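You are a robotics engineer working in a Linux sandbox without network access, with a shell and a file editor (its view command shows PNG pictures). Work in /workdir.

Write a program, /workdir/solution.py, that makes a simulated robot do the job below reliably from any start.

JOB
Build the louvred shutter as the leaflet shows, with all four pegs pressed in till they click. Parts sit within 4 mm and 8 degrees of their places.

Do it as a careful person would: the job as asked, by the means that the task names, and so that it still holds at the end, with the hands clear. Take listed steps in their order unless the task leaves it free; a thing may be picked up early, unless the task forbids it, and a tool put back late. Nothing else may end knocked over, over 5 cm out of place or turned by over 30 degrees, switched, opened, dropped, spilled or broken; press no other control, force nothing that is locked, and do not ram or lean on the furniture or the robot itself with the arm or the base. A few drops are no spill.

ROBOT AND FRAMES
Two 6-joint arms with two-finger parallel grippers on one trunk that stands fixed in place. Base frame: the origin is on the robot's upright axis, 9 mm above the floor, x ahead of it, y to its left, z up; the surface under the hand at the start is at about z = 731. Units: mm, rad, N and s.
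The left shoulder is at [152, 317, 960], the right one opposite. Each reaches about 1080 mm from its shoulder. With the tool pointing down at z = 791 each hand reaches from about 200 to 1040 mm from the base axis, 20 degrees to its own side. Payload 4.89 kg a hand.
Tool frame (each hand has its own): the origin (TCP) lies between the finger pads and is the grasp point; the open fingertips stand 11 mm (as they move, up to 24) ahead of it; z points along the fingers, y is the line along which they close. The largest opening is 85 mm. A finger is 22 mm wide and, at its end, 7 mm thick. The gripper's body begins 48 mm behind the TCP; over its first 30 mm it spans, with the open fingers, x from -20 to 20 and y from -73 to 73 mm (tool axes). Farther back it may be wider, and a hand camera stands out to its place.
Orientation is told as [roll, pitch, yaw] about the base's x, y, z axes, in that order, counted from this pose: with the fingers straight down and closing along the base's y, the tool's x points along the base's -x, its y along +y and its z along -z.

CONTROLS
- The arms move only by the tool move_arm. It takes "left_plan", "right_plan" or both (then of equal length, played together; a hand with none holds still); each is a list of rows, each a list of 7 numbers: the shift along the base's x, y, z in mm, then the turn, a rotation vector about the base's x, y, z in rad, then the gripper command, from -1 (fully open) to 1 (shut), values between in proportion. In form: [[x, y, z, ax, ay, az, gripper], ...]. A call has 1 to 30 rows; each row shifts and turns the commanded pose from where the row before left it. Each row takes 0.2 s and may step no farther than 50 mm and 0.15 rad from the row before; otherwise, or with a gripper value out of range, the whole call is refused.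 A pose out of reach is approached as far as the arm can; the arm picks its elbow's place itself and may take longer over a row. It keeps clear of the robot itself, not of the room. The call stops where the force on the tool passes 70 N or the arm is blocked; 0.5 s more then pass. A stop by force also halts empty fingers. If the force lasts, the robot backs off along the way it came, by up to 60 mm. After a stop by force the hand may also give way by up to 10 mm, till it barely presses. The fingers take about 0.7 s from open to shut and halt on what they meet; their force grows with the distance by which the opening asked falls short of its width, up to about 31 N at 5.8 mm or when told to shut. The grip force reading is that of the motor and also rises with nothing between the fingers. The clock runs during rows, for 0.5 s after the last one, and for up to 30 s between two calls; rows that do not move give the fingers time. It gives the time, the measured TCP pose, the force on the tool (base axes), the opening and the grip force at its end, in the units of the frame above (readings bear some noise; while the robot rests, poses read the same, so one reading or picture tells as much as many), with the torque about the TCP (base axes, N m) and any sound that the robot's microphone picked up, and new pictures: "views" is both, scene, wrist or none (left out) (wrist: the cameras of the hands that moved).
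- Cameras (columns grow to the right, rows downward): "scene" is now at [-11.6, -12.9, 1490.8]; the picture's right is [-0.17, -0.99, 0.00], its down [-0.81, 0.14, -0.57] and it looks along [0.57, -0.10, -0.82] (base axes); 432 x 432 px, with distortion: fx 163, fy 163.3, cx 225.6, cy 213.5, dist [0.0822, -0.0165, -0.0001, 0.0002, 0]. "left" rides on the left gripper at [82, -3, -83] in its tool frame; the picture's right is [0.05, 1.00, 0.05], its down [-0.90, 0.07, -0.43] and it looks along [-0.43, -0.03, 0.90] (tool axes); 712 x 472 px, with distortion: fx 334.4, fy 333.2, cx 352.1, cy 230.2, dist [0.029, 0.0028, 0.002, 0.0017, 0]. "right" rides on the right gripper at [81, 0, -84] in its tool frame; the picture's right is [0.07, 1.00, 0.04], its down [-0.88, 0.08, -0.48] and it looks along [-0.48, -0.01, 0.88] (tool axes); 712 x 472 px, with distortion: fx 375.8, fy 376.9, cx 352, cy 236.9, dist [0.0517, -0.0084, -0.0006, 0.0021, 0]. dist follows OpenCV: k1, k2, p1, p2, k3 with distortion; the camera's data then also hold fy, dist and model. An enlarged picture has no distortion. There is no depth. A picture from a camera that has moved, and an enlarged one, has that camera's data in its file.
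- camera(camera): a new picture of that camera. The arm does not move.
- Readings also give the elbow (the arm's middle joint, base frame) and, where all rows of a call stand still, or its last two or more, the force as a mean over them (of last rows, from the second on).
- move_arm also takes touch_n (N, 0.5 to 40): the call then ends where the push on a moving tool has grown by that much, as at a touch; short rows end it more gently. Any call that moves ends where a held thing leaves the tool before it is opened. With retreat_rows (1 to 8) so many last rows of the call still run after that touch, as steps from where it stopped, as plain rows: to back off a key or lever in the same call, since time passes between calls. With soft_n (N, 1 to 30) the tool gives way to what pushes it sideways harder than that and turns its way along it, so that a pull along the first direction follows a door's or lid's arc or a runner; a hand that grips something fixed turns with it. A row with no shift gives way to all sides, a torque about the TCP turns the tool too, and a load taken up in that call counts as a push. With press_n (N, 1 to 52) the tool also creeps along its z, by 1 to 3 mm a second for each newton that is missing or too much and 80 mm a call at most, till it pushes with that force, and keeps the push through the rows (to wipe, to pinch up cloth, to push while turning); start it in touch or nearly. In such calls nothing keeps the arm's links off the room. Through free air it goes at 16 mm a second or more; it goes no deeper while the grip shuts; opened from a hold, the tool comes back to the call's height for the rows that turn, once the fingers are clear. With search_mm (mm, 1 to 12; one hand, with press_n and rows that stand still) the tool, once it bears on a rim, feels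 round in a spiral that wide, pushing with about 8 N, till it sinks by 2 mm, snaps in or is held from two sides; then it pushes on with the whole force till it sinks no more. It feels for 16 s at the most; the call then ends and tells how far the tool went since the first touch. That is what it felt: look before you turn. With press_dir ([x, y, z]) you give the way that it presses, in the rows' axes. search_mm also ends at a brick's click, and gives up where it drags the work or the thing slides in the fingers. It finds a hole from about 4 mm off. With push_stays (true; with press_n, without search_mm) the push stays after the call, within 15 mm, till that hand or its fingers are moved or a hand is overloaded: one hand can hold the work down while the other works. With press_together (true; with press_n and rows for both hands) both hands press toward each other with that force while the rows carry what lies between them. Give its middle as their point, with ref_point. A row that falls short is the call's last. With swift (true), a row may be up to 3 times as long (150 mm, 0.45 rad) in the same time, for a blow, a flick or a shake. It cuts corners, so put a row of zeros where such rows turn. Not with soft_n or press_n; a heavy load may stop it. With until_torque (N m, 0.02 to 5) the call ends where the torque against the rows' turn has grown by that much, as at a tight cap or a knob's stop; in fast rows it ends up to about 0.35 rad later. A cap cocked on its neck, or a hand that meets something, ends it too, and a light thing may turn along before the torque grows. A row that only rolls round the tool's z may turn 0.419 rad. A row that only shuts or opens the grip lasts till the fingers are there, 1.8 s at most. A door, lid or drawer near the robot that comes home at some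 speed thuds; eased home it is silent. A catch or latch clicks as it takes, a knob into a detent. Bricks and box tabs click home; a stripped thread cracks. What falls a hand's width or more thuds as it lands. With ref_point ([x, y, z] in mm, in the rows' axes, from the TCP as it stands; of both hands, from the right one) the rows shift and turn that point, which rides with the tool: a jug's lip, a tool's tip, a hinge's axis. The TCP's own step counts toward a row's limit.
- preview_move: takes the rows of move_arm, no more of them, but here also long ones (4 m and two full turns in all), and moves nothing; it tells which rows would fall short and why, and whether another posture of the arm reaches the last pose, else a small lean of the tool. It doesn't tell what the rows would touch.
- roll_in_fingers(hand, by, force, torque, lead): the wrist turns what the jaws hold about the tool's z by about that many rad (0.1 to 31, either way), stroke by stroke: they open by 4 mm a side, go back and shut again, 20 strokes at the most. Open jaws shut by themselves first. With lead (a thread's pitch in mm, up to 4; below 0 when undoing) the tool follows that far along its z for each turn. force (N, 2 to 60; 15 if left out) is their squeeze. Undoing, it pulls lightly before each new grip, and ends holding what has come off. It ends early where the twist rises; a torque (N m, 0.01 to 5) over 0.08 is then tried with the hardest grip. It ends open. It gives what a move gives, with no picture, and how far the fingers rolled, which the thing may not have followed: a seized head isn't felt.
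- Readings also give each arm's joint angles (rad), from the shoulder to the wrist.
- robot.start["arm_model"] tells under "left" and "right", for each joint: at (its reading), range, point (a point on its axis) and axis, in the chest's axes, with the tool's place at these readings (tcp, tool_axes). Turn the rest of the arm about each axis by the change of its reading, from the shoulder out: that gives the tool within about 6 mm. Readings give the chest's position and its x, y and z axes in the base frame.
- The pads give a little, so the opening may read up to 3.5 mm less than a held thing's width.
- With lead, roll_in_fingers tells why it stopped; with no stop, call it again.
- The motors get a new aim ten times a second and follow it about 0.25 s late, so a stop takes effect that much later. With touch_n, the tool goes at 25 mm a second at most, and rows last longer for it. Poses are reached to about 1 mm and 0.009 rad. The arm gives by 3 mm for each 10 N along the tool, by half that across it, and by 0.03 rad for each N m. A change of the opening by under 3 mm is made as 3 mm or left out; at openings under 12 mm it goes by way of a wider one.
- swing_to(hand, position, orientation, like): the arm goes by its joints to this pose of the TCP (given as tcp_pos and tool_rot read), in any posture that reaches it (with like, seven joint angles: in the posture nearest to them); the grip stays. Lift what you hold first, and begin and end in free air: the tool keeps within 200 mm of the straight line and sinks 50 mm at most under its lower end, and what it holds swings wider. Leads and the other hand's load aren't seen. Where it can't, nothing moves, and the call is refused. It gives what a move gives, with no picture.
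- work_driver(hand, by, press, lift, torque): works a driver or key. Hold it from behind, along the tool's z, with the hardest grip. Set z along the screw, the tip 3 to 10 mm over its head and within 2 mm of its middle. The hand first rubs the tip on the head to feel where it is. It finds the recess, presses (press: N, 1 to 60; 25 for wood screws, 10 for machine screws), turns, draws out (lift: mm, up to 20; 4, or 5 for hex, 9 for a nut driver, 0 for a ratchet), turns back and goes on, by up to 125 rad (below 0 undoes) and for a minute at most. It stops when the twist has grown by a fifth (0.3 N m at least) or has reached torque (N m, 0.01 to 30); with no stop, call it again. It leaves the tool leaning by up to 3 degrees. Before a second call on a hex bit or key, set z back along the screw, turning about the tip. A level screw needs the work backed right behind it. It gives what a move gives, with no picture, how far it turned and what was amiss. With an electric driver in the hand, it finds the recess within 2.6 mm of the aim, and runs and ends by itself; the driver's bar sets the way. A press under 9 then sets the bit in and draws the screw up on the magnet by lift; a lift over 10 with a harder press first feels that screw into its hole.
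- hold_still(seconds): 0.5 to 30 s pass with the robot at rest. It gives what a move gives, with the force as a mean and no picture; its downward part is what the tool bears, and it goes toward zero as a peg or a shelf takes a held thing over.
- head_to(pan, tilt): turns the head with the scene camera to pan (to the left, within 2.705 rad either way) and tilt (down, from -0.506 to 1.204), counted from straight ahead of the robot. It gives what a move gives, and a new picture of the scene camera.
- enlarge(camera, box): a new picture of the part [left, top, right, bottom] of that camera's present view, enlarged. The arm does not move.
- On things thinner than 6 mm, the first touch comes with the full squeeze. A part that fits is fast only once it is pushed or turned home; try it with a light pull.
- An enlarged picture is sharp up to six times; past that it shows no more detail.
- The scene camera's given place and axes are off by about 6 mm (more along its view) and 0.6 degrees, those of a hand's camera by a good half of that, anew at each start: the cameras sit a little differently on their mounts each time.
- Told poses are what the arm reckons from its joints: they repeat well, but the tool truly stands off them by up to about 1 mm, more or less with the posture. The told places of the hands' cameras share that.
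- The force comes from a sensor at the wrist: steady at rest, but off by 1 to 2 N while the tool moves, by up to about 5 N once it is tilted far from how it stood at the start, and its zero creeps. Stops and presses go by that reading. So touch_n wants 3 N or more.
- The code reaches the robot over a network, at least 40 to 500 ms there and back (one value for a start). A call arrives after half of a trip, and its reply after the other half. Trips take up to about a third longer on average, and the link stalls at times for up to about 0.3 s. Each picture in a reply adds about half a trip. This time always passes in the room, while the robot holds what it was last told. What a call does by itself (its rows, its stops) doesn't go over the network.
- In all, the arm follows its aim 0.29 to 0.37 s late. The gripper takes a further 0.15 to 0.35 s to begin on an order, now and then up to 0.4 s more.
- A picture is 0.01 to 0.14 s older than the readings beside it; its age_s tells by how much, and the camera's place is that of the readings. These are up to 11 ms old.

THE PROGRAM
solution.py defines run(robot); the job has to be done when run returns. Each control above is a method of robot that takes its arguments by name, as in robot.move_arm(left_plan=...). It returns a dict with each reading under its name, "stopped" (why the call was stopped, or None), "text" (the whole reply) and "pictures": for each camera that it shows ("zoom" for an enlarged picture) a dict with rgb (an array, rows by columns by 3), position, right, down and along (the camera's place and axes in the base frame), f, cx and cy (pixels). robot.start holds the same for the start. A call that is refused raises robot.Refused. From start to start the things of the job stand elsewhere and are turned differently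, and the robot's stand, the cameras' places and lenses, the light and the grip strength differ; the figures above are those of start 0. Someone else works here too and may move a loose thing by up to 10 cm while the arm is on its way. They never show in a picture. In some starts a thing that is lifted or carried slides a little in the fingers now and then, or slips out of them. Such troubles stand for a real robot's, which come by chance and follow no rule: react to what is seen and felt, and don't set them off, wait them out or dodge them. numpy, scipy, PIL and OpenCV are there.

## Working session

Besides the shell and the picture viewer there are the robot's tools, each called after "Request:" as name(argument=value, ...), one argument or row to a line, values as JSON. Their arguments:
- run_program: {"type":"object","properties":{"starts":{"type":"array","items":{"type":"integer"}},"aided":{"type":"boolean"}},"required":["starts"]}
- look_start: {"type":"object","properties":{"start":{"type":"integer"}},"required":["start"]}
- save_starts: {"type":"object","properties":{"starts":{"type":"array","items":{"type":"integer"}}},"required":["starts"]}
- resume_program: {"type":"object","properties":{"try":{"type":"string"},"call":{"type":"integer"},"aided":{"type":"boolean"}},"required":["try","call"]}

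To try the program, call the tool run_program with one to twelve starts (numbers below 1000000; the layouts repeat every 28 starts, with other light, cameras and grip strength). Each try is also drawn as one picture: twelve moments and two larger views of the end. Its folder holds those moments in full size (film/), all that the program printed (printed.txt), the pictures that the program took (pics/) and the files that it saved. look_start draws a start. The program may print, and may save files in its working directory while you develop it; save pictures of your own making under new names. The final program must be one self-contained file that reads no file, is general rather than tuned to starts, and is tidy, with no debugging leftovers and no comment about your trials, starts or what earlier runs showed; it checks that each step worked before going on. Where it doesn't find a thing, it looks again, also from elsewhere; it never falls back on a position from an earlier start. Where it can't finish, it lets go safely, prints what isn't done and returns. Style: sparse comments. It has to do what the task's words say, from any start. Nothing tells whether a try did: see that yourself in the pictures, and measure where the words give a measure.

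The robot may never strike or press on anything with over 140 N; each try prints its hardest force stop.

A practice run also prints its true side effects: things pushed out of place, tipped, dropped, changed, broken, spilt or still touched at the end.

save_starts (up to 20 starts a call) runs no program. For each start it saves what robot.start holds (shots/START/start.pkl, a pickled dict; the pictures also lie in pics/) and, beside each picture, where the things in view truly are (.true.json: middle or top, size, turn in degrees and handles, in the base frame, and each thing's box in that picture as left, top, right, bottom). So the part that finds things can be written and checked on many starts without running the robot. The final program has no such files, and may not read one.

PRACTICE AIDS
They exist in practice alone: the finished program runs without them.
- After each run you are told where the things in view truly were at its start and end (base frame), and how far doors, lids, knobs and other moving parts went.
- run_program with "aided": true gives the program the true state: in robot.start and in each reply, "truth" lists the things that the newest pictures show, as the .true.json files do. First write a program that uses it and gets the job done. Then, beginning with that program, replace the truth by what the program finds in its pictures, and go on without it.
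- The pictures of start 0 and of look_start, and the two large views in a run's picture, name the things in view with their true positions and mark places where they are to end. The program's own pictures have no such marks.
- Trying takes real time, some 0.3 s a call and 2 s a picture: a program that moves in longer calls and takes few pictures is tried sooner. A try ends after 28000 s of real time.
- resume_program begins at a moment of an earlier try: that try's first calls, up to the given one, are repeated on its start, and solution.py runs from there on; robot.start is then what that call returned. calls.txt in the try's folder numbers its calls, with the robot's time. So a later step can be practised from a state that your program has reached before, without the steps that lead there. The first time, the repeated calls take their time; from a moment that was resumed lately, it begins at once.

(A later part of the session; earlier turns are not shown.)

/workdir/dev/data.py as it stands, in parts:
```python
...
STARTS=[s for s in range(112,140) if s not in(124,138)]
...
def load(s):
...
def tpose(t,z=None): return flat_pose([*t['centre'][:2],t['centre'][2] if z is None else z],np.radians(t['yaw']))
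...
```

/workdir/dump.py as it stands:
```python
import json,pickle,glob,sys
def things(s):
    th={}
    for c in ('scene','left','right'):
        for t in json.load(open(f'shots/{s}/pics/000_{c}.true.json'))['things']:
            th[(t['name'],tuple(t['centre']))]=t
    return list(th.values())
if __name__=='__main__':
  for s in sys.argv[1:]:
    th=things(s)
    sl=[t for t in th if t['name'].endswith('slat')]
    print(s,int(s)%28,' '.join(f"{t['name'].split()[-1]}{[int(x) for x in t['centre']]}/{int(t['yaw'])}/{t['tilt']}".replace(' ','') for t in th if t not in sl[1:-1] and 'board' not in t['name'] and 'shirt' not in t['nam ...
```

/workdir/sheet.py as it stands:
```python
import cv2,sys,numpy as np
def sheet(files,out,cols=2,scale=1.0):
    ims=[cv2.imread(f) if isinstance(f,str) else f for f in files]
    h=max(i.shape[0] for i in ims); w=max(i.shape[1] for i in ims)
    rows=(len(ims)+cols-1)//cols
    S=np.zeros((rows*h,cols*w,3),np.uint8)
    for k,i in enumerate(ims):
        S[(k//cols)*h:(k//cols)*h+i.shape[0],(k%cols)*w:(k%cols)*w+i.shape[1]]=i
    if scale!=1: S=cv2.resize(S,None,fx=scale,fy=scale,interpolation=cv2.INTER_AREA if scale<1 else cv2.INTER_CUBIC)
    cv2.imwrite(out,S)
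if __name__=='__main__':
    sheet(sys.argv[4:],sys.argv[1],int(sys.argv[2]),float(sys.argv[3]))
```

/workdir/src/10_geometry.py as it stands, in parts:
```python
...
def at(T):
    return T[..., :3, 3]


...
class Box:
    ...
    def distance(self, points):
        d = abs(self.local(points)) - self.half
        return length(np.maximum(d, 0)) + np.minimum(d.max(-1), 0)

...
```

```bash
cd /workdir && cat dev/debug.py dev/mock.py dev/data.py build.sh; ls runs
```

```text
import time as _time, pickle as _pickle, traceback as _tb, sys as _sys
np.set_printoptions(precision=1,suppress=True,linewidth=220)
_f=open('log.txt','w'); _t0=_time.time(); _S=dict(n=0,clock=0,job=None,pic=0,truth=None,depth=0)
def LOG(*a): print(f"[{_S['n']} {_S['clock']:.0f}s r{_time.time()-_t0:.0f}]",*a,file=_f,flush=True)
_NAMES={id(v):k for k,v in list(globals().items()) if isinstance(v,(Solid,Turned))}
def _pose(T): return f"{at(T)} r{np.degrees(Rotation.from_matrix(T[:3,:3]).as_rotvec())}"
class _Spy:
    def __init__(s,r): s._r=r; s.start=r.start; s.Refused=r.Refused
    def __getattr__(s,name):
        f=getattr(s._r,name)
        def call(**k):
            rep=f(**k); _S['n']+=1; _S['clock']=rep.get('clock',_S['clock'])
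            if 'truth' in rep and rep.get('pictures'): _S['truth']=rep['truth']
            odd=[l for l in rep['text'].split('\n') if not l.startswith(('clock','left','right','chest','head','stopped'))] if name=='move_arm' else []
            if rep.get('stopped') or odd:
                h='left' if 'left_plan' in k else 'right'
                LOG('  !',h,(rep.get('stopped') or '').replace('the force on the tool changed by as much as was asked; the commanded pose now lies on the row\'s line, as far along as the tool got','touch')[:200],odd or '','F',rep.get(h+'_contact_force'),'op',rep.get(h+'_opening'))
            return rep
        return call
_fit=fit
def fit(views,shape,pose,spread,reach=6,others=()):
    P,sup=_fit(views,shape,pose,spread,reach,others); who=_sys._getframe(1).f_code.co_name
    if who in Job.__dict__ or who in('check_frame','follow'): _note(who,views,shape,pose,P,sup,others)
    return P,sup
_best=best_fit
def best_fit(views,shape,poses,spread,reach,others=()):
    poses=list(poses); P,sup=_best(views,shape,poses,spread,reach,others)
    if P is not None: _note(_sys._getframe(1).f_code.co_name,views,shape,poses[0],P,sup,others)
    return P,sup
def _note(who,views,shape,pose,P,sup,others):
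    nm=_NAMES.get(id(shape),'?'); tr=''
    c=[t for t in _S['truth'] or [] if t['name'].endswith(nm.lower())]
    if c: tr='true '+str(min((place(inv(P),np.array(t['centre'])) for t in c),key=length))
    LOG('  fit',who,nm,f'{sup:.2f}','d',_pose(inv(pose)@P),tr)
    if who in('calibrate','spot_frame','find_leaflet','find_board') and sup>.5: return
    for j,v in enumerate(views[:2]):
        im=np.clip(v.image[:,:,::-1],0,255).astype(np.uint8).copy(); m=Match(v,shape,P,1.2,others); ok=m.trust*np.exp(-(m.misses(P)/2)**2)
        for p,g in zip(v.project(place(P,m.points)),ok): cv2.circle(im,tuple((p*16).round().astype(int).tolist()),24,(0,255,0) if g>.5 else (0,0,255),-1,cv2.LINE_AA,4)
        cv2.imwrite(f"o{_S['n']:03d}_{nm}{j}.jpg",im)
def _wrap(cls,name,after):
    f=getattr(cls,name,None)
    if not f: return
    def g(self,*a,**k):
        try: r=f(self,*a,**k)
        except Setback as e:
            if not getattr(e,'told',0): LOG('SETBACK',name,e); e.told=1
            raise
        t=after(self,r,*a,**k)
        if t is not None: LOG(name,t)
        return r
    setattr(cls,name,g)
def _line(h,r,T,*a,**k):
    if 'touch_n' in k or 'press_n' in k:
        j=_S['job']; return f"{k} short {at(inv(h.pose)@T)} F{h.force}"+(f" load {_pose(inv(j.frame.pose)@h.pose@h.hold)}" if h.load else '')
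_wrap(Hand,'line',_line)
_wrap(Hand,'jaws',lambda h,r,o:f'{h.name} {o:.0f} -> {h.opening}')
_wrap(Bench,'__init__',lambda j,r,*a:_S.update(job=j))
_wrap(Bench,'survey',lambda j,r:f"{_pose(j.frame.pose)} loose {[_NAMES[id(p.shape)][:2] for p in j.loose]} {[_NAMES[id(k)] for k in j.fixtures]}")
_wrap(Job,'plan_slat',lambda j,r:f"{r[0].name} {at(r[1].pose)} grasp {at(r[2])} tilt {np.degrees(np.arcsin(r[2][1,2])):.0f} camside {r[2][1,0]:.0f} goal {at(r[3])}")
for _n in('travel','take','peer','set_slat','set_strip','set_peg','recover'): _wrap(Job,_n,lambda *a,**k:None)
_run=run
def run(robot):
    try: _run(_Spy(robot))
    except Exception: LOG(_tb.format_exc()); print('EXC',_tb.format_exc()[-150:])
    LOG('end')
"""Kinematic stand-in for the robot with a flat-shaded renderer, for dry runs."""
import sys,os,pickle,glob,time,numpy as np,cv2
from scipy.spatial.transform import Rotation
os.chdir('/workdir'); cv2.setNumThreads(1)
for f in sorted(glob.glob('src/[1-4]*.py')): exec(compile(open(f).read(),f,'exec'))
def faces(box,col):
    return [(place(box.pose,np.array([u+a+b,u-a+b,u-a-b,u+a-b])*box.half),box.pose[:3,:3]@u,col) for u in np.r_[np.eye(3),-np.eye(3)] for a in[np.roll(abs(u),1)] for b in[np.cross(u,a)]]
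RING=turn(Z,np.arange(16)*np.pi/8)[:,:3,0]
def disc(P,c,r,col,s=1): return [(place(P,c+r*RING+.15*s*Z),s*P[:3,2],col)]
def pegfaces(P):
    pr=[(-19,2),(-15,3.85),(5,3.85),(5,8),(16.5,8),(19,6)]; col=(170,70,35); o=disc(P,19*Z,6,col)+disc(P,-19*Z,2,col,-1)
    for (z,r),(z2,r2) in zip(pr,pr[1:]):
        for a,b in zip(RING,np.roll(RING,-1,0)):
            q=place(P,[z*Z+r*a,z*Z+r*b,z2*Z+r2*b,z2*Z+r2*a]); o.append((q,unit(np.cross(q[1]-q[0],q[3]-q[0])),col))
    return o
class Mock:
    class Refused(Exception): pass
    def __init__(s,n):
        s.st=pickle.load(open(f'shots/{n%28}/start.pkl','rb')); W=pickle.load(open('dev/worlds.pkl','rb'))[n%28]
        s.F,s.tray,s.rack,s.leaf=W['F'],W['tray'],W['rack'],W['leaf']; s.tz=s.F[2,3]
        s.parts=[[k,P] for k in('slat','strip','peg') for P in W[k]]
        s.lens={k:View(p) for k,p in s.st['pictures'].items()}; s.T={}; s.op={}; s.held={}; s.M={}; s.clock=0; s.calls=0; s.pics=0
        for h in('left','right'):
            T=shift(s.st[h+'_tcp_pos']); T[:3,:3]=Rotation.from_euler('xyz',s.st[h+'_tool_rot']).as_matrix(); s.T[h]=T@DOWN; s.op[h]=85; s.held[h]=None; s.M[h]=inv(s.T[h])@s.lens[h].told
        s.head=s.lens['scene'].told; s.start=dict(s.st); s.hook=None; s.bumps=[]
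    def world(s):
        wh=(235,232,225); o=faces(Box.between((480,-900,s.tz-30),(1400,1400,s.tz)),(170,125,70))
        for sh,P,c in((FRAME,s.F,wh),(LEAFLET,s.leaf,wh)): o+=[f for b in Part(sh,P).boxes() for f in faces(b,c)]
        for sh,P,cs in((TRAY,s.tray,[(205,165,95),(235,200,120),(120,70,50),(120,70,50)]),(RACK,s.rack,[(205,165,95),(100,65,50),(100,65,50)])): o+=[f for b,c in zip(Part(sh,P).boxes(),cs) for f in faces(b,c)]
        for h in HOLES: o+=disc(s.F,h,4.3,(10,10,10))
        for y in(-90,-30,30,90): o+=disc(s.tray,np.array((55,y,36)),4.3,(10,10,10))
        for S in SLAT_SEATS:
            for k in(-1,1): o.append((place(s.F,[(S[0,3]+x,k*y,42.15) for x,y in((6.7,76),(6.7,89),(19.3,89),(19.3,76))]),Z,(70,65,60)))
        for k,P in s.parts:
            if k=='slat': o+=faces(SLAT.boxes[0].moved(P),(50,180,185))
            if k=='strip': o+=faces(STRIP.boxes[0].moved(P),wh)+[disc(P,np.array((x,0,6*z)),4.3,(10,10,10),z)[0] for x in(-100,100) for z in(-1,1)]
            if k=='peg': o+=pegfaces(P)
        for h in s.T: o+=[f for b in hand_boxes(s.op[h]) for f in faces(b.moved(s.T[h]),(40,40,42))]
        return o
    def render(s,C,f,c,size,dist=None):
        W,H=size; im=np.full((H,W,3),60,np.float32); zb=np.zeros((H,W),np.float32); eye=at(C)
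        for q,n,col in s.world():
            if (eye-q[0])@n<=0: continue
            q=(q-eye)@C[:3,:3]; m=n@C[:3,:3]; r=[]
            for a,b in zip(q,np.roll(q,-1,0)):
                if a[2]>8: r.append(a)
                if (a[2]>8)!=(b[2]>8): r.append(a+(b-a)*(8-a[2])/(b[2]-a[2]))
            if len(r)<3: continue
            r=np.array(r); p=r[:,:2]/r[:,2:]*f+c
            x0,y0=np.maximum(np.floor(p.min(0)),0).astype(int); x1,y1=np.minimum(np.ceil(p.max(0))+1,size).astype(int)
            if x1<=x0 or y1<=y0: continue
            xs,ys=np.arange(x0,x1,dtype=np.float32)[None],np.arange(y0,y1,dtype=np.float32)[:,None]
            e=np.roll(p,-1,0)-p; sg=np.sign((p[:,0]*e[:,1]-p[:,1]*e[:,0]).sum()); ok=True
            for a,d in zip(p,unit(e)*sg): ok=ok&(float(d[0])*(ys-float(a[1]))>=float(d[1])*(xs-float(a[0])))
            iz=((xs-c[0])/f*m[0]+m[2]).astype(np.float32)/float(m@q[0])+((ys-c[1])/f*m[1]).astype(np.float32)/float(m@q[0]); ok&=iz>zb[y0:y1,x0:x1]
            zb[y0:y1,x0:x1][ok]=iz[ok]; im[y0:y1,x0:x1][ok]=np.array(col)*(.55+.42*n[2]+.08*n[1])
        return cv2.GaussianBlur(im,None,.8).clip(0,255).astype(np.uint8)
    def pic(s,cam,box=None):
        L=s.lens[cam]; C=s.head if cam=='scene' else s.T[cam]@s.M[cam]; f,c=L.focal[0],L.centre; s.pics+=1
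        if box is not None: k=L.size[0]/(box[2]-box[0]); f,c=f*k,(c-box[:2])*k
        return dict(rgb=s.render(C,f,c,L.size),position=at(C),right=C[:3,0],down=C[:3,1],along=C[:3,2],f=f,cx=c[0],cy=c[1])
    def reply(s,stopped=None,text=''):
        s.calls+=1; d=dict(stopped=stopped,text='clock: 0'+text,clock=s.clock,pictures={})
        for h,T in s.T.items(): d.update({h+'_tcp_pos':at(T).round(1),h+'_tool_rot':Rotation.from_matrix((T@DOWN)[:3,:3]).as_euler('xyz').round(3),h+'_opening':round(s.op[h],1),h+'_contact_force':[0,0,0]})
        return d
    def camera(s,camera): return dict(text='',pictures={camera:s.pic(camera)})
    def enlarge(s,camera,box): return dict(text='',pictures={'zoom':s.pic(camera,np.array(box))})
    def head_to(s,pan,tilt):
        s.head=axes_pose(at(s.head),turn(Z,pan)[:3,:3]@-Y,(turn(Z,pan)@turn(Y,tilt))[:3,0]); return {**s.reply(),'pictures':{'scene':s.pic('scene')}}
    def solids(s,but=None): return [b for sh,P in[(FRAME,s.F),(LEAFLET,s.leaf),(TRAY,s.tray),(RACK,s.rack)]+[(SH[p[0]],p[1]) for p in s.parts if p is not but and p[0]!='peg'] for b in Part(sh,P).boxes()]+[Box.between((300,-2000,0),(2000,2000,s.tz))]
    def settle(s,p):
        L=inv(s.F)@p[1]
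        if p[0]=='slat':
            for S in SLAT_SEATS:
                d=inv(S)@L
                if abs(d[0,3])<3 and abs(d[1,3])<1.5 and abs(d[2,3])<30 and abs(d[0,0])>.99: p[1]=shift(-d[2,3]*(s.F@S)[:3,2])@p[1]
    def move_arm(s,touch_n=None,press_n=None,press_dir=None,search_mm=None,**plans):
        (key,rows),=plans.items(); h=key[:-5]; rows=np.array(rows); assert 0<len(rows)<=30 and length(rows[:,:3]).max()<=50 and length(rows[:,3:6]).max()<=.15 and abs(rows[:,6]).max()<=1,rows
        if s.hook: s.hook(s,h,rows)
        for r in rows:
            s.clock+=.2; s.T[h]=T=stepped(s.T[h],r[:3],r[3:6]); want=42.6*(1-r[6]); H=s.held[h]
            if H: H[0][1]=T@H[1]
            if H and want>s.op[h]+2: s.held[h]=None; s.settle(H[0]); H=None
            if not H:
                for p in s.parts if want<s.op[h]-1 else ():
                    b=SH[p[0]].boxes[-1]; q=place(inv(T)@p[1]@b.pose,grid(*[np.linspace(-x,x,int(x/1.5)+2) for x in b.half])) if p[0]!='peg' else place(inv(T)@p[1],[z*Z+8*a for z in(5,8,11,14,16.5) for a in RING])
                    q=q[(abs(q[:,0])<11)&(q[:,2]<24.3)&(q[:,2]>-13)&(abs(q[:,1])<s.op[h]/2+.5)]
                    if len(q) and np.ptp(q[:,1])>want:
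                        G=shift((0,-(q[:,1].max()+q[:,1].min())/2,0))@inv(T)@p[1]; s.held[h]=(p,G); want=np.ptp(q[:,1])-1; break
                s.op[h]=want
            pts,rad=hand_spheres(s.op[h]+(2 if s.held[h] else 0)); g=min(clearance(place(T[None],pts),rad,s.solids())[0],clearance(*Linkage(1 if h=='left' else -1,(60,420 if h=='left' else -420,960)).spheres(T[None]),s.solids())[0])
            if g<-.6: s.bumps.append((s.calls,h,round(g,1)))
            if not s.held[h] and s.op[h]<3:
                for p in s.parts:
                    if p[0]!='peg' or p[1][2,2]<.95: continue
                    q=place(inv(p[1])@T,pts[rad==1]); q=q[length(q[:,:2])<6]; L=at(inv(s.F)@p[1])
                    if len(q) and q[:,2].min()<(20 if not press_n else 30) and length(HOLES[:,:2]-L[:2]).min()<2.5:
                        d=q[:,2].min()-20+(L[2]-49 if press_n else 0); s.T[h]=shift(-d*Z)@T
                        if press_n: p[1]=shift((49-L[2])*Z)@p[1]; return s.reply(None,'\nsound: a click' if L[2]>49.5 else '')
                        if touch_n: return s.reply('the force on the tool changed by as much as was asked')
        s.clock+=.7; return s.reply()
    def verdict(s):
        L=[(k,inv(s.F)@P) for k,P in s.parts]
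        ok=lambda kind,seats,ax:sum(any(k==kind and length(at(P)-at(S))<3 and abs(P[:3,ax]@S[:3,ax])>.99 for k,P in L) for S in seats)
        return ok('slat',SLAT_SEATS,0),ok('strip',STRIP_SEATS,0),ok('peg',shift(HOLES+7*Z),2)
SH=dict(slat=SLAT,strip=STRIP,peg=PEG)
def one(a):
    n,hook=a; m=Mock(n); d=f'/tmp/mock/{n}'; os.system(f'rm -rf {d}; mkdir -p {d}'); src=open('solution.py').read()
    if hook: g=dict(globals()); exec(open('dev/hooks.py').read(),g); m.hook=g[hook](m,np.random.default_rng(n))
    os.chdir(d); g={}; t=time.time(); exec(compile(src,'/workdir/solution.py','exec'),g); g['run'](m); os.chdir('/workdir')
    print(n,m.verdict(),f'{m.calls}c {m.pics}p {time.time()-t:.0f}s',open(d+'/log.txt').read().count('SETBACK') or '',m.bumps[:3] or '',flush=True)
if __name__=='__main__':
    from multiprocessing import Pool
    Pool(2,maxtasksperchild=1).map(one,[(int(a),os.environ.get('HOOK')) for a in sys.argv[1:]],1)
import sys,os,glob,json,pickle
os.chdir('/workdir'); sys.path.insert(0,'/workdir')
from sheet import sheet
for f in sorted(glob.glob('src/*.py')): exec(compile(open(f).read(),f,'exec'))
np.set_printoptions(precision=2,suppress=True,linewidth=200)
STARTS=[s for s in range(112,140) if s not in(124,138)]
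def pic(f):
    d=json.load(open(f[:-4]+'.json')); d['rgb']=cv2.imread(f)[:,:,::-1]
    return d
def load(s):
    r=[x for x in glob.glob(f'runs/0*_start{s}') if int(x[5:8])<=10][0]
    meta,truth=pickle.load(open(r+'/meta.pkl','rb'))
    fs=sorted(glob.glob(r+'/pics/*.png'))[3:]
    fs=fs[:len(meta)]
    vs=[]
    for f,m in zip(fs,meta):
        v=View(pic(f)); v.label=m['label'].split()[0]; v.T=m['T']; v.file=f
        v.cam=m['cam'] if m['cam']!='zoom' else (m['label'].split()+['scene'])[1]
        if v.cam!='scene': v.blinds=[b.moved(m['T'][v.cam]) for b in hand_boxes(85)]
        vs.append(v)
    return vs,truth
def bgr(v): return np.clip(v.image[:,:,::-1],0,255).astype(np.uint8).copy()
def draw(im,v,shape,pose,col=(0,0,255),others=()):
    e=shape.outline(place(inv(pose),at(v.pose))); P=place(pose,e[:,0]); P=P[v.sees(P,others)]
    for p in v.project(P): cv2.circle(im,tuple((p*16).round().astype(int).tolist()),12,col,-1,cv2.LINE_AA,4)
    return im
def tpose(t,z=None): return flat_pose([*t['centre'][:2],t['centre'][2] if z is None else z],np.radians(t['yaw']))
def dyaw(A,B,m=360): return (np.degrees(heading(A[:3,0])-heading(B[:3,0]))+m/2)%m-m/2
def loadc(s):
    vs,tr=load(s); c=pickle.load(open('dev/cal.pkl','rb'))[s]
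    for v in vs: v.pose=nudged(v.told,c[v.cam])
    return vs,tr,c['Fleft']
def yaws(z,step,span=360,about=0): return flat_pose((0,0,z),about+np.radians(np.arange(-span/2,span/2,step)))
def drawm(im,v,shape,P,others=(),reach=1.2,k=1,o=(0,0)):
    m=Match(v,shape,P,reach,others); ok=m.trust*np.exp(-(m.misses(P)/2)**2)
    for p,g in zip(v.project(place(P,m.points)),ok): cv2.circle(im,tuple((((p-o+.5)*k-.5)*16).round().astype(int).tolist()),14,(0,255,0) if g>.5 else (0,0,255),-1,cv2.LINE_AA,4)
    return im
#!/bin/bash
cd /workdir; cat src/*.py "$@" > solution.py; python -m py_compile solution.py
002_start1
004_start0
005_start0
005_start11
005_start2
005_start7
006_start0
008_start125
008_start130
009_start112
009_start113
009_start114
009_start115
009_start116
009_start117
009_start118
009_start119
009_start120
009_start121
009_start122
009_start123
010_start126
010_start127
010_start128
010_start129
010_start131
010_start132
010_start133
010_start134
010_start135
010_start136
010_start137
010_start139
011_start0
012_start0
013_start0
```

```bash
cd /workdir && ls runs/013_start0 | head -50; ls runs/013_start0/film; cat runs/013_start0/log.txt | cut -c1-220 | tail -70; python dump.py 0 | cut -c1-200
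```

```text
calls.txt
film
film.png
log.txt
o036_SLAT0.jpg
o042_FRAME0.jpg
o042_SLAT0.jpg
o049_SLAT0.jpg
o055_FRAME0.jpg
o055_SLAT0.jpg
o062_SLAT0.jpg
o068_FRAME0.jpg
o068_SLAT0.jpg
o075_SLAT0.jpg
o081_FRAME0.jpg
o081_SLAT0.jpg
o088_SLAT0.jpg
o094_FRAME0.jpg
o094_SLAT0.jpg
o110_SLAT0.jpg
o116_FRAME0.jpg
o116_SLAT0.jpg
o131_SLAT0.jpg
o137_FRAME0.jpg
o137_SLAT0.jpg
o144_SLAT0.jpg
o150_FRAME0.jpg
o150_SLAT0.jpg
pics
printed.txt
solution.py
00_0s.png
01_16s.png
02_40s.png
03_60s.png
04_89s.png
05_107s.png
06_140s.png
07_173s.png
08_211s.png
09_253s.png
10_297s.png
11_343s.png
[57 142s r166] line {'touch_n': 4} short [-0.2 -0.2  0.5] F[ 1.2  1.1 -1.4] load [-74.1  -0.3  25.8] r[ 54.7   0.  171.5]
[58 144s r168] jaws left 13 -> 12.9
[60 146s r176] plan_slat left [846.3 212.7 760.1] grasp [ 0.  20.6 23.2] tilt -10 camside 1 goal [-44.1   0.   24.5]
[62 155s r182]   fit take SLAT 0.76 d [ 0.5 -1.5 -0. ] r[-0.   0.3  0. ] true [-0.1  0.9  0.9]
[64 160s r185] line {'touch_n': 6} short [-0.1  0.5  0. ] F[ 0.  -0.4 -0.5]
[65 161s r187] jaws left 0 -> 6.1
[68 167s r195]   fit set_slat SLAT 0.59 d [0.4 0.  0. ] r[ 0.   0.1 -0.2] true [-0.4  0.8  0.6]
[68 167s r195]   fit check_frame FRAME 0.78 d [ 0.  -0.   1.1] r[-0.1  0.   0. ] true [-0.6  0.1 22.7]
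[70 172s r202] line {'touch_n': 4} short [ 0.2 -0.1 -0.7] F[ 0.4  1.6 -2.1] load [-44.6   0.3  25.2] r[ -54.4   -0.3 -171.6]
[71 173s r204] jaws left 13 -> 12.9
[73 175s r210] plan_slat left [842.2 177.1 760.2] grasp [ 0.   1.1 23. ] tilt -20 camside 1 goal [-14.1   0.   24.5]
[75 183s r216]   fit take SLAT 0.83 d [-0.  -0.9 -0. ] r[-0.  -0.  -0.1] true [0.  0.1 0.9]
[77 188s r219] line {'touch_n': 6} short [-0.2 -0.  -0.5] F[ 0.4 -0.7 -0.5]
[78 190s r221] jaws left 0 -> 6.1
[79 191s r224]   ! left stopped in row 6 (left hand): the held thing left the tool; the commanded pose is now the measured one  F [0.4, -0.9, -2.0] op 0.0
[81 196s r229]   fit set_slat SLAT 0.00 d [-0. -0.  0.] r[-0. -0. -0.] true [ 24.8   1.1 -70.1]
[81 196s r229]   fit check_frame FRAME 0.73 d [-0.2  0.1  0.9] r[-0.  0.  0.] true [-0.4  0.1 22.8]
[83 200s r232] line {'touch_n': 4} short [-0.2  0.1 -0.4] F[ 1.   0.7 -2.3] load [-14.2  -0.   25. ] r[ -53.9    0.2 -171.4]
[84 202s r234] jaws left 13 -> 12.9
[86 203s r239] plan_slat left [860.4 320.  760.1] grasp [ 0.   1.1 23. ] tilt -20 camside 1 goal [15.9  0.  24.5]
[88 211s r245]   fit take SLAT 0.89 d [ 0.5 -1.5 -0. ] r[-0.   0.   0.1] true [-0.4  0.9  1. ]
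[90 216s r249] line {'touch_n': 6} short [ 0.2 -0.1  0.3] F[ 0.4  0.  -0.8]
[91 218s r251] jaws left 0 -> 6.1
[94 225s r262]   fit set_slat SLAT 0.76 d [ 0.5 -0.7 -0.2] r[-0.  0. -0.] true [-0.8  1.1  1.2]
[94 225s r262]   fit check_frame FRAME 0.67 d [-0.2  0.1  1. ] r[-0.  0.  0.] true [-0.3 -0.  22.8]
[96 228s r266]   ! left stopped in row 4 (left hand): touch  F [0.8, 0.8, -3.0] op 6.1
[96 228s r266] line {'touch_n': 4} short [13.1 -0.6 35.8] F[ 0.8  0.8 -3. ] load [37.3  0.1 57. ] r[ -54.4   -0.2 -171.5]
[98 231s r270]   ! left stopped in row 5 (left hand): touch  F [1.2, 1.8, -2.4] op 6.1
[98 231s r270] line {'touch_n': 4} short [12.1  0.3 34.2] F[ 1.2  1.8 -2.4] load [36.9 -1.5 55.1] r[ 53.9  -0.4 171.6]
[100 234s r277]   ! left stopped in row 5 (left hand): touch  F [0.9, 1.4, -2.4] op 6.1
[100 234s r277] line {'touch_n': 4} short [11.   0.1 30.3] F[ 0.9  1.4 -2.4] load [34.4  1.3 51.9] r[ 53.8   0.4 171.5]
[102 238s r282]   ! left stopped in row 6 (left hand): touch  F [0.5, 1.7, -3.0] op 6.1
[102 238s r282] line {'touch_n': 4} short [10.8  0.4 29.6] F[ 0.5  1.7 -3. ] load [34.2 -2.3 51.1] r[ -54.4   -0.  -171.2]
[104 241s r287]   ! left stopped in row 7 (left hand): touch  F [1.3, 1.4, -2.7] op 6.1
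[104 241s r287] line {'touch_n': 4} short [ 8.3 -0.6 25. ] F[ 1.3  1.4 -2.7] load [30.4  1.7 47.4] r[ 53.7   0.6 171.5]
[105 243s r289] jaws left 13 -> 12.9
[107 244s r293] plan_slat right [832.6 105.2 760.1] grasp [ 0.  20.6 23.2] tilt -10 camside 1 goal [45.9  0.  24.5]
[110 259s r304]   fit take SLAT 0.76 d [ 0.9 -0.8 -0.3] r[ 0.  -0.7  0. ] true [-0.   0.5  1.2]
[112 264s r307] line {'touch_n': 6} short [ 0.2  0.5 -0.8] F[0.  0.4 0.1]
[113 265s r309] jaws right 0 -> 6.1
[116 272s r318]   fit set_slat SLAT 0.76 d [0.4 0.1 0.2] r[0.6 0.1 0.1] true [-0.5  0.7 -1.6]
[116 272s r318]   fit check_frame FRAME 0.80 d [ 0.7 -0.5  0.3] r[-0.1 -0.1 -0. ] true [-0.9  0.4 23.5]
[118 275s r322]   ! right stopped in row 4 (right hand): touch  F [1.4, -0.6, -0.1] op 6.1
[118 275s r322] line {'touch_n': 4} short [ 7.  -0.6 38.5] F[ 1.4 -0.6 -0.1] load [67.9 -0.  57.1] r[ 54.4   0.5 171.3]
[120 277s r327]   ! right stopped in row 4 (right hand): touch  F [1.1, 0.1, 0.6] op 6.1
[120 277s r327] line {'touch_n': 4} short [ 7.6  0.2 37.5] F[1.1 0.1 0.6] load [67.9 -0.7 56.3] r[ 53.9  -0.5 171.7]
[122 280s r334]   ! right stopped in row 4 (right hand): touch  F [1.3, 0.1, 0.6] op 6.1
[122 280s r334] line {'touch_n': 4} short [ 6.4  0.1 35.9] F[1.3 0.1 0.6] load [66.8  1.  54.7] r[ 53.8   0.3 171.7]
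[124 283s r339]   ! right stopped in row 5 (right hand): touch  F [1.4, 0.1, -0.3] op 6.1
[124 283s r339] line {'touch_n': 4} short [ 6.8  0.1 33.5] F[ 1.4  0.1 -0.3] load [65.5 -1.8 52.8] r[ -53.8   -0.2 -171.8]
[126 286s r344]   ! right stopped in row 6 (right hand): touch  F [1.4, -0.9, 0.5] op 6.1
[126 286s r344] line {'touch_n': 4} short [ 5.6 -0.7 30.3] F[ 1.4 -0.9  0.5] load [62.9  2.4 50.4] r[ 54.    0.3 171.6]
[127 288s r348] jaws right 13 -> 12.9
[129 290s r351] plan_slat right [837.3 141.  760.1] grasp [ 0.  21.1 23. ] tilt -20 camside 1 goal [85.3  0.  38. ]
[131 295s r355]   fit take SLAT 0.85 d [ 0.5  0.  -0.1] r[-0.  0.  0.] true [ 0.6 -0.6  1. ]
[133 300s r358] line {'touch_n': 6} short [0.3 0.1 0.9] F[-0.1  1.  -0.3]
[134 301s r360] jaws right 0 -> 6.1
[137 308s r369]   fit set_slat SLAT 0.85 d [ 0.3 -1.4 -1. ] r[-0.1 -0.  -0. ] true [0.2 0.7 1.3]
[137 308s r369]   fit check_frame FRAME 0.68 d [-0.4  0.3  0.1] r[-0. -0.  0.] true [-0.5  0.2 23.6]
[139 311s r375] line {'touch_n': 4} short [-0.  -0.1  0.1] F[ 1.4 -0.1 -0.2] load [85.2 -0.1 38.4] r[ 54.3   0.3 171.5]
[140 313s r377] jaws right 13 -> 12.9
[142 315s r380] plan_slat right [828.   69.4 760.1] grasp [ 0.  22.5 34. ] tilt -10 camside 1 goal [122.8   0.   48.7]
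[144 319s r383]   fit take SLAT 0.73 d [ 1.  -0.7 -0.3] r[ 0.1 -0.7 -0. ] true [ 0.7 -0.1  1.3]
[146 324s r387] line {'touch_n': 6} short [-0.3  0.3  0.2] F[-0.3  0.6  0.2]
[147 326s r388] jaws right 0 -> 6.1
[150 333s r399]   fit set_slat SLAT 0.81 d [ 0.2 -0.4 -1.1] r[1.  0.1 0. ] true [0.  0.8 0.2]
[150 333s r399]   fit check_frame FRAME 0.74 d [ 0.2 -0.2  0.2] r[-0.1 -0.1 -0.1] true [-0.7  0.3 23.5]
[152 336s r403] line {'touch_n': 4} short [ 0.1  0.3 -0. ] F[ 1.5 -0.8  0.6] load [123.    0.1  48.8] r[ 53.7   0.3 171.7]
[153 337s r406] jaws right 13 -> 12.9
[156 343s r411] end
0 0 frame[745,-117,754]/-104/0 slat[861,320,761]/83/0 slat[829,70,761]/83/0 strip[719,-363,755]/162/0 strip[726,-441,755]/168/0 peg[664,-493,762]/-67/0 peg[720,-513,762]/133/0 peg[537,-420,739]/125/90
```

View /workdir/runs/013_start0/film.png

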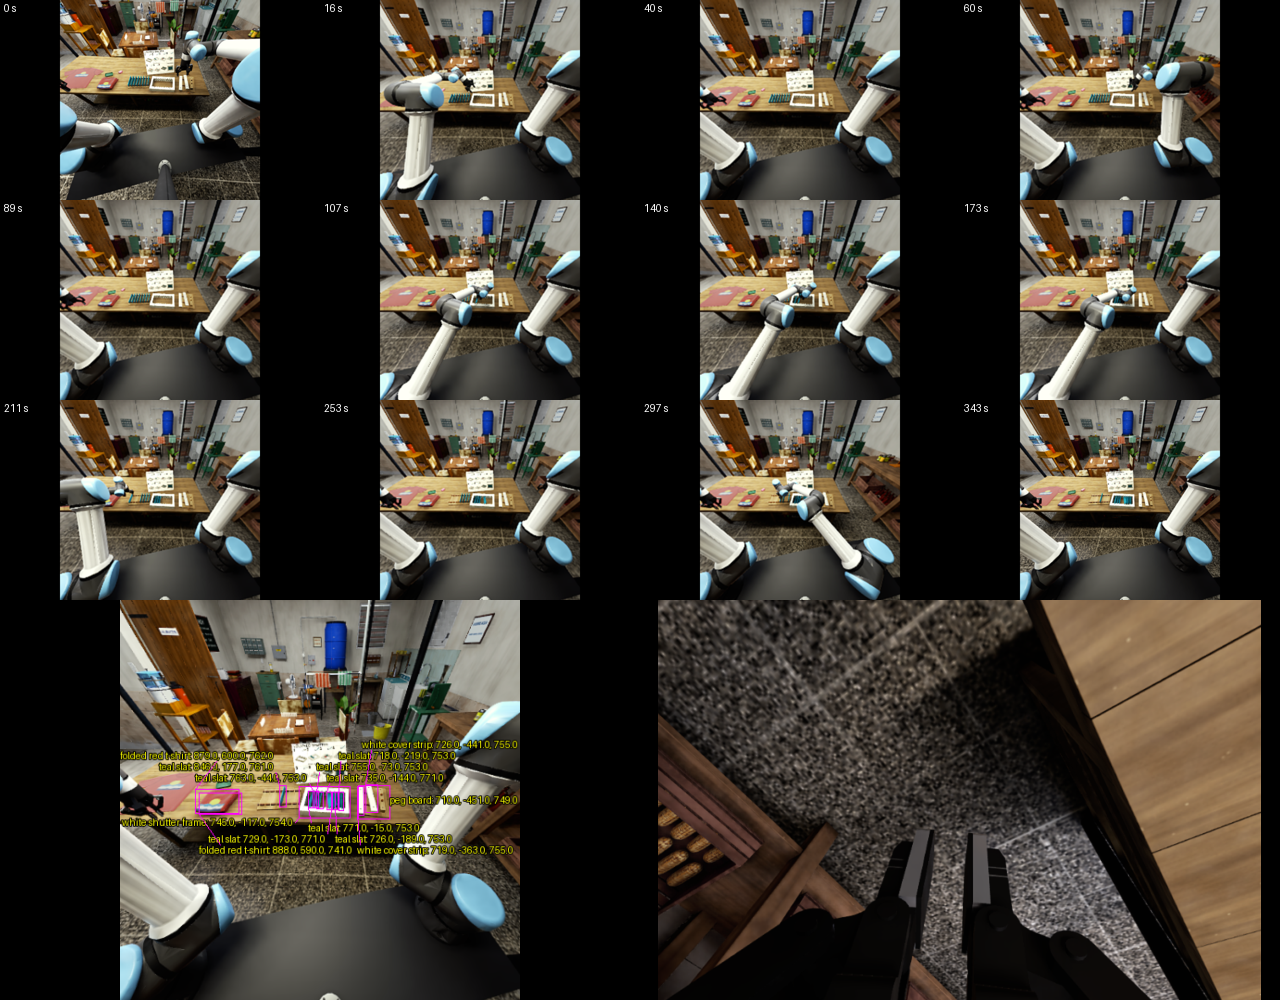

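```bash
cd /workdir && cat > /tmp/a.py <<'E'
from sheet import sheet
import inspect; print(inspect.getsource(sheet))
E
PYTHONPATH=. python /tmp/a.py; cat dev/mkworlds.py; python - <<'E'
import pickle,numpy as np
np.set_printoptions(precision=0,suppress=True,linewidth=200)
W=pickle.load(open('/workdir/dev/worlds.pkl','rb'))
for n in sorted(W):
    w=W[n]; F=w['F']; y=lambda P:int(np.degrees(np.arctan2(P[1,0],P[0,0])))
    print(n,'F',F[:2,3],y(F),'rack',w['rack'][:2,3],y(w['rack']),'tray',w['tray'][:2,3],y(w['tray']),'lying',[(P[:2,3].astype(int).tolist(),int(P[2,3]-F[2,3]),int(np.degrees(np.arctan2(P[1,2],P[0,2])))) for P in w['peg'] if P[2,2]<.5])
E
```

```text
from data import *
import dump
G=pickle.load(open('dev/pegs.pkl','rb')); W={}
for s in STARTS:
    vs,tr,F=loadc(s); tz=tr['frame'][0]['centre'][2]-23; lv=[v for v in vs if v.label=='leaf']
    c=sweep(lv,LEAFLET,yaws(tz,4,80),np.r_[F[:2,3]+[200,0],tz+130],200,10,block=100,apart=60)
    P,sup=best_fit(lv,LEAFLET,[x[1] for x in c[:2]],(20,20,2,1e-3,.01,.06),20,Part(FRAME,F).boxes())
    W[s%28]=dict(F=tpose(tr['frame'][0],tz),tray=tpose(tr['peg board'][0],tz),rack=tpose(tr['slat board'][0],tz),leaf=P,slat=[tpose(t) for t in tr['slat']],strip=[tpose(t) for t in tr['strip']],peg=G[s])
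    for i,t in enumerate(tr['strip']):
        if t['tilt']>2:
            V=[v for v in vs if v.label in('strip','strip2')]; Q,su=best_fit(V,STRIP,[tpose(t)@turn(X,np.radians(k*t['tilt'])) for k in(-1,1)],(2,2,2,.05,.03,.03),4); W[s%28]['strip'][i]=Q; print('tipped',s,t['tilt'],su,inv(W[s%28]['tray'])@Q)
    print(s,round(sup,2),end='; ')
pickle.dump(W,open('dev/worlds.pkl','wb'))
0 F [ 745. -117.] -104 rack [845. 195.] -97 tray [ 710. -451.] -109 lying [([882, -544], 8, 21), ([537, -419], 7, 34)]
1 F [887. 226.] -79 rack [780. 562.] -59 tray [925. -99.] -81 lying [([966, -213], 9, -8), ([739, -10], 9, 61)]
2 F [844. -66.] -99 rack [ 816. -360.] -13 tray [922. 272.] 164 lying [([837, 318], 18, -22), ([765, -446], 18, -51)]
3 F [734. 147.] -79 rack [ 811. -143.] 4 tray [704. 495.] 174 lying [([837, -270], 7, -124), ([982, -148], 6, 67)]
4 F [ 764. -315.] -109 rack [825.  25.] -108 tray [ 667. -591.] -116 lying [([565, -369], 8, -25), ([559, -420], 7, 72)]
5 F [795. -71.] -86 rack [760. 281.] -99 tray [ 759. -354.] -87 lying [([631, -437], 18, -145), ([799, -480], 8, -59)]
6 F [807. -14.] -72 rack [765. 326.] -71 tray [ 889. -331.] -71 lying [([761, -429], 10, 150), ([998, -27], 7, 41)]
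7 F [830. -34.] -169 rack [765. 321.] -80 tray [ 911. -324.] -66 lying [([799, -500], 6, 97), ([739, -227], 6, 93)]
8 F [ 765. -219.] -92 rack [838. 123.] -94 tray [ 743. -530.] -96 lying [([545, -569], 7, 85), ([853, -599], 17, -86)]
9 F [888. -63.] -104 rack [926. 282.] -109 tray [ 822. -347.] -101 lying [([802, -475], 8, -61), ([660, -354], 8, -124)]
10 F [812. -49.] -84 rack [824. 288.] -89 tray [ 863. -351.] -84 lying [([836, -471], 7, -20), ([992, -489], 7, 16)]
11 F [741.  91.] 94 rack [713. 442.] -63 tray [ 840. -199.] -86 lying [([725, -340], 7, 6), ([994, -228], 11, 21)]
13 F [833.  24.] 19 rack [726. 349.] -78 tray [ 871. -233.] -70 lying [([984, -331], 7, -145), ([725, -353], 8, -148)]
14 F [886. -42.] -72 rack [774. 292.] -81 tray [ 902. -337.] -77 lying [([980, -457], 9, 22), ([1077, -247], 9, -119)]
15 F [801. 105.] -87 rack [ 894. -175.] -177 tray [825. 450.] 15 lying [([974, -315], 7, 75), ([924, 409], 17, -86)]
16 F [815. -40.] -162 rack [ 837. -327.] 8 tray [795. 313.] -177 lying [([690, -477], 7, 57), ([825, -448], 7, 3)]
17 F [821. 239.] 106 rack [839. -67.] -158 tray [706. 553.] 18 lying [([825, 459], 18, -70), ([906, -186], 7, 2)]
18 F [ 806. -168.] -10 rack [892. 183.] -108 tray [ 763. -449.] -100 lying [([580, -411], 9, 123), ([644, -467], 17, 65)]
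19 F [846. -55.] -95 rack [854. 295.] -92 tray [ 798. -376.] -108 lying [([627, -116], 8, -123), ([642, -385], 14, 179)]
20 F [780. 141.] 15 rack [707. 427.] -68 tray [ 870. -171.] -68 lying [([761, -334], 8, -32), ([988, -288], 8, 131)]
21 F [870.  -9.] -82 rack [773. 311.] -89 tray [ 915. -304.] -84 lying [([849, -397], 17, -27), ([998, -444], 7, 36)]
22 F [788. -88.] -96 rack [825. 244.] -102 tray [ 733. -383.] -92 lying [([571, -315], 8, -48), ([711, -470], 17, -30)]
23 F [ 805. -105.] -92 rack [824. 215.] -89 tray [ 787. -436.] -97 lying [([895, -530], 17, -133), ([621, -256], 7, 157)]
24 F [805.  39.] -79 rack [745. 349.] -79 tray [ 856. -280.] -79 lying [([962, -127], 8, -23), ([1035, -206], 8, -95)]
25 F [847. -78.] -88 rack [805. 279.] -73 tray [ 848. -357.] -87 lying [([750, -501], 7, 133), ([868, -509], 7, 72)]
27 F [837.  62.] -83 rack [ 799. -242.] 0 tray [768. 421.] 171 lying [([972, -301], 7, -164), ([622, -173], 8, 26)]Traceback (most recent call last):
  File "/tmp/a.py", line 1, in <module>
    from sheet import sheet
  File "/workdir/sheet.py", line 1, in <module>
    import cv2,sys,numpy as np
ModuleNotFoundError: No module named 'cv2'
```

```bash
cd /workdir && cat sheet.py; cd runs/013_start0 && python - <<'E'
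import cv2,numpy as np,glob
fs=sorted(glob.glob('pics/*.png')); print(len(fs),fs[-6:])
ims=[cv2.imread(f) for f in ['o088_SLAT0.jpg','o094_SLAT0.jpg','o150_FRAME0.jpg',fs[-1]]]
cv2.imwrite('/workdir/v/a.png',np.vstack([np.hstack(ims[:2]),np.hstack(ims[2:])]))
E
```

```text
import cv2,sys,numpy as np
def sheet(files,out,cols=2,scale=1.0):
    ims=[cv2.imread(f) if isinstance(f,str) else f for f in files]
    h=max(i.shape[0] for i in ims); w=max(i.shape[1] for i in ims)
    rows=(len(ims)+cols-1)//cols
    S=np.zeros((rows*h,cols*w,3),np.uint8)
    for k,i in enumerate(ims):
        S[(k//cols)*h:(k//cols)*h+i.shape[0],(k%cols)*w:(k%cols)*w+i.shape[1]]=i
    if scale!=1: S=cv2.resize(S,None,fx=scale,fy=scale,interpolation=cv2.INTER_AREA if scale<1 else cv2.INTER_CUBIC)
    cv2.imwrite(out,S)
if __name__=='__main__':
    sheet(sys.argv[4:],sys.argv[1],int(sys.argv[2]),float(sys.argv[3]))
45 ['pics/160_right.png', 'pics/167_right.png', 'pics/173_right.png', 'pics/175_right.png', 'pics/182_right.png', 'pics/187_right.png']
```

View /workdir/v/a.png

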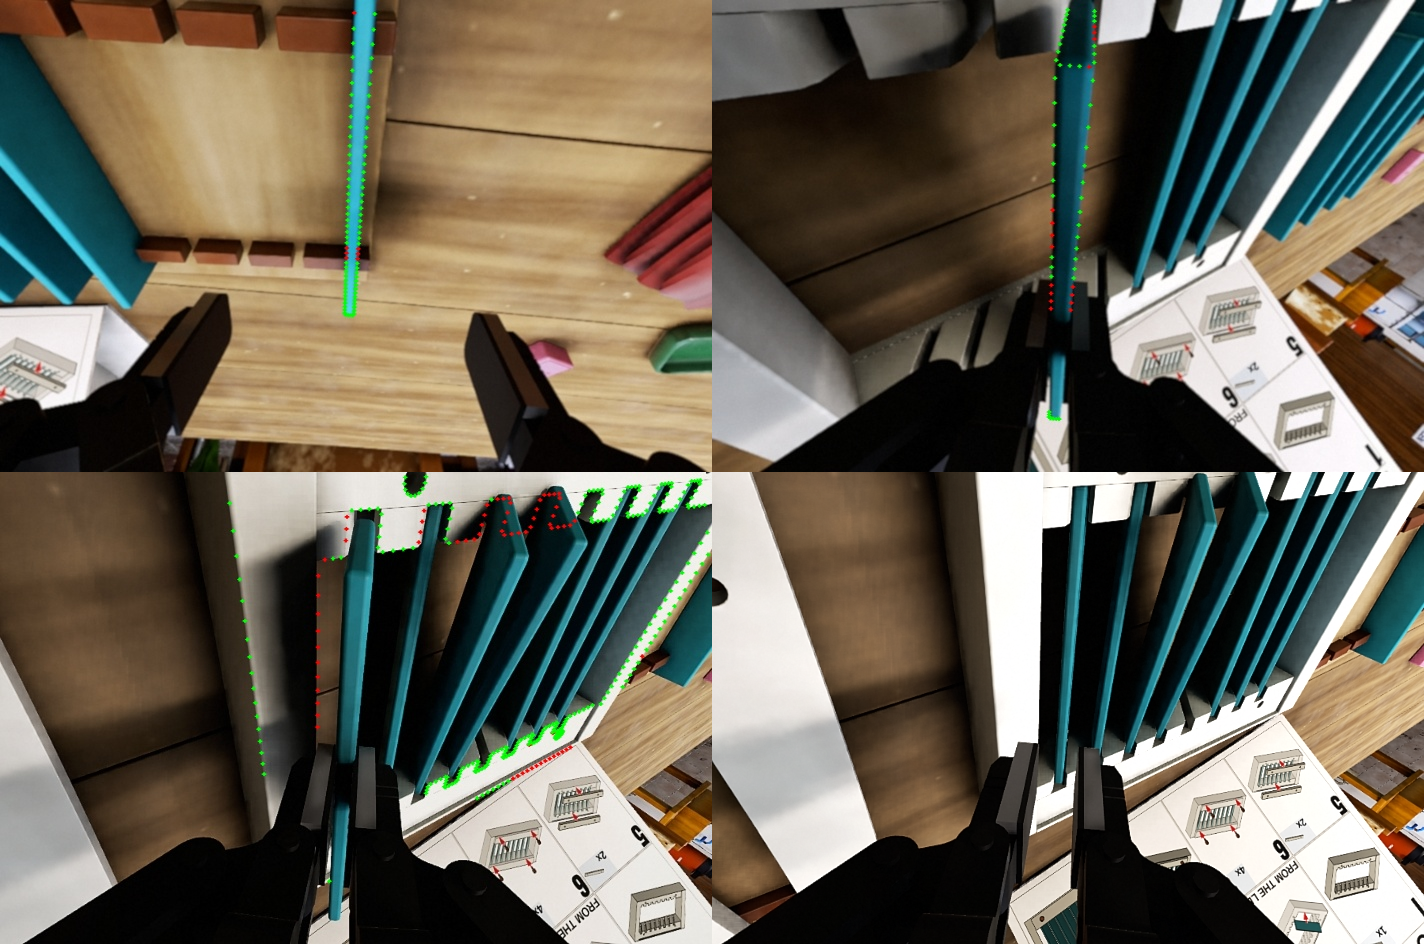

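```bash
cd /workdir && cat dev/t7.py dev/t11.py; sed -n 1,12p dev/t9.py; python - <<'E'
import sys; sys.path.insert(0,'dev')
from data import *
G=pickle.load(open('dev/pegs.pkl','rb'))
for s in STARTS:
    r=[x for x in glob.glob(f'runs/0*_start{s}') if int(x[5:8])<=10][0]
    meta,tr=pickle.load(open(r+'/meta.pkl','rb'))
    oth=[t for k,v in tr.items() if k not in('frame','slat','strip','peg','peg board','slat board') for t in v]
    o=[]
    for t in oth:
        b=Box(tpose(t),np.array(t['size'])/2); d=min(b.distance(at(P)) for P in G[s]); d2=min(b.distance(np.array(u['centre'])) for k in('slat','strip') for u in tr[k])
        if min(d,d2)<200: o.append(f"{t['name'][-12:]} h{t['size'][2]:.0f} {d:.0f}/{d2:.0f}")
    print(s%28,o)
E
```

```text
from data import *
from t9 import known
import time
from multiprocessing import Pool
def one(s):
    vs,tr,F=loadc(s); tz=F[2,3]; ob=known(tr,F); txt=str(s); t0=time.time()
    for lab,c,half in(('tile',np.array([820,0]),(330,800)),('strip',tr['peg board'][0]['centre'],250),('slat',tr['slat board'][0]['centre'],250)):
        V=[v for v in vs if v.label==lab]; K=[]
        if not V: continue
        eye=at(V[0].pose)
        for m,P in sorted(peg_hints(V,tz,c,half,ob),key=lambda h:-h[0]):
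            d=[length(np.cross(unit(at(P)-eye),at(P)-t['centre'])) for t in tr['peg']]; ray=unit(place(P,12*Z)-eye)*length(at(P)-eye)
            if all(length(np.cross(unit(ray),k[2]))>14 for k in K): K.append((m,int(np.argmin(d)) if min(d)<22 else -1,ray))
        last=max([i for i,k in enumerate(K) if k[1]>=0],default=-1)
        txt+=' | '+' '.join(f"{'abcd.'[r[1]]}{r[0]*100:.0f}" for r in K[:last+2])
    return txt+f' {time.time()-t0:.0f}s'
if __name__=='__main__':
    for r in Pool(2).map(one,STARTS): print(r)
from data import *
from t9 import known
import time
from multiprocessing import Pool
G=pickle.load(open('dev/pegs.pkl','rb'))
def one(s):
    vs,tr,F=loadc(s); tz=F[2,3]; ob=known(tr,F); txt=str(s); t0=time.time(); rng=np.random.default_rng(s)
    for t,Pt in zip(tr['peg'],G[s]):
        c=np.array(t['centre'])
        zs=[v for v in vs if v.label in('peg','peg2') and length(v.project(c)-v.size/2)<60]
        for v in zs:
            g=c+rng.uniform(-1,1,3)*(10,10,4)+(10*Z if t['tilt']<45 else 0)
            P,m=peg_close_up(v,g,25,ob); 
            if P is None: txt+=' none'; continue
            e=length(np.cross(unit(c-at(v.pose)),at(P)-at(Pt))); a=np.degrees(np.arccos(np.clip(P[:3,2]@Pt[:3,2],-1,1)))
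            txt+=f' {m*100:.0f}'+(f'({e:.0f},{a:.0f})' if e>1.5 or a>12 else '')
        if zs:
            neg=[peg_close_up(zs[0],c+turn(Z,a)[:3,0]*48,18,ob+[Box(shift(q['centre']),(18,18,18)) for q in tr['peg']])[1] for a in(0,1.6,3.1,4.7)]
            txt+=f' [{max(neg)*100:.0f}] |'
    return txt+f' {time.time()-t0:.0f}s'
if __name__=='__main__':
    for r in Pool(2).map(one,STARTS): print(r)
from data import *
D={'tile':[],'peg':[],'hand':[]}
G={}
def known(tr,F):
    tz=F[2,3]
    b=Part(FRAME,F).boxes()+Part(TRAY,tpose(tr['peg board'][0],tz)).boxes()+Part(RACK,tpose(tr['slat board'][0],tz)).boxes()
    return b+[STRIP.boxes[0].moved(tpose(t)) for t in tr['strip']]+[SLAT.boxes[0].moved(tpose(t)) for t in tr['slat']]
if __name__=='__main__':
  for s in STARTS:
    vs,tr,F=loadc(s); tz=F[2,3]; G[s]=[]; ob=known(tr,F)
    for t in tr['peg']:
        c=np.array(t['centre'])
0 ['tter leaflet h265 229/166']
1 ['tter leaflet h265 300/181']
2 ['tter leaflet h265 253/122']
3 ['tter leaflet h265 191/149']
4 ['tter leaflet h265 250/174']
5 [' red t-shirt h21 1001/189', 'tter leaflet h265 262/197']
6 [' red t-shirt h21 706/186', ' red t-shirt h21 694/179', 'tter leaflet h265 51/195']
7 [' red t-shirt h21 828/179', ' red t-shirt h21 826/169', 'tter leaflet h265 214/189']
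8 ['tter leaflet h265 225/176']
9 []
10 ['tter leaflet h265 233/182']
11 [' red t-shirt h21 1009/184', 'tter leaflet h265 212/134']
13 []
14 [' red t-shirt h21 923/196', 'tter leaflet h265 80/181']
15 ['tter leaflet h265 128/113']
16 ['tter leaflet h265 260/65']
17 ['tter leaflet h265 100/156']
18 ['tter leaflet h265 244/198']
19 []
20 ['tter leaflet h265 216/184']
21 [' red t-shirt h21 994/185', 'tter leaflet h265 275/195']
22 []
23 ['tter leaflet h265 232/180']
24 [' red t-shirt h21 837/198', ' red t-shirt h21 822/188', 'tter leaflet h265 72/187']
25 ['tter leaflet h265 264/166']
27 ['tter leaflet h265 206/179']
```

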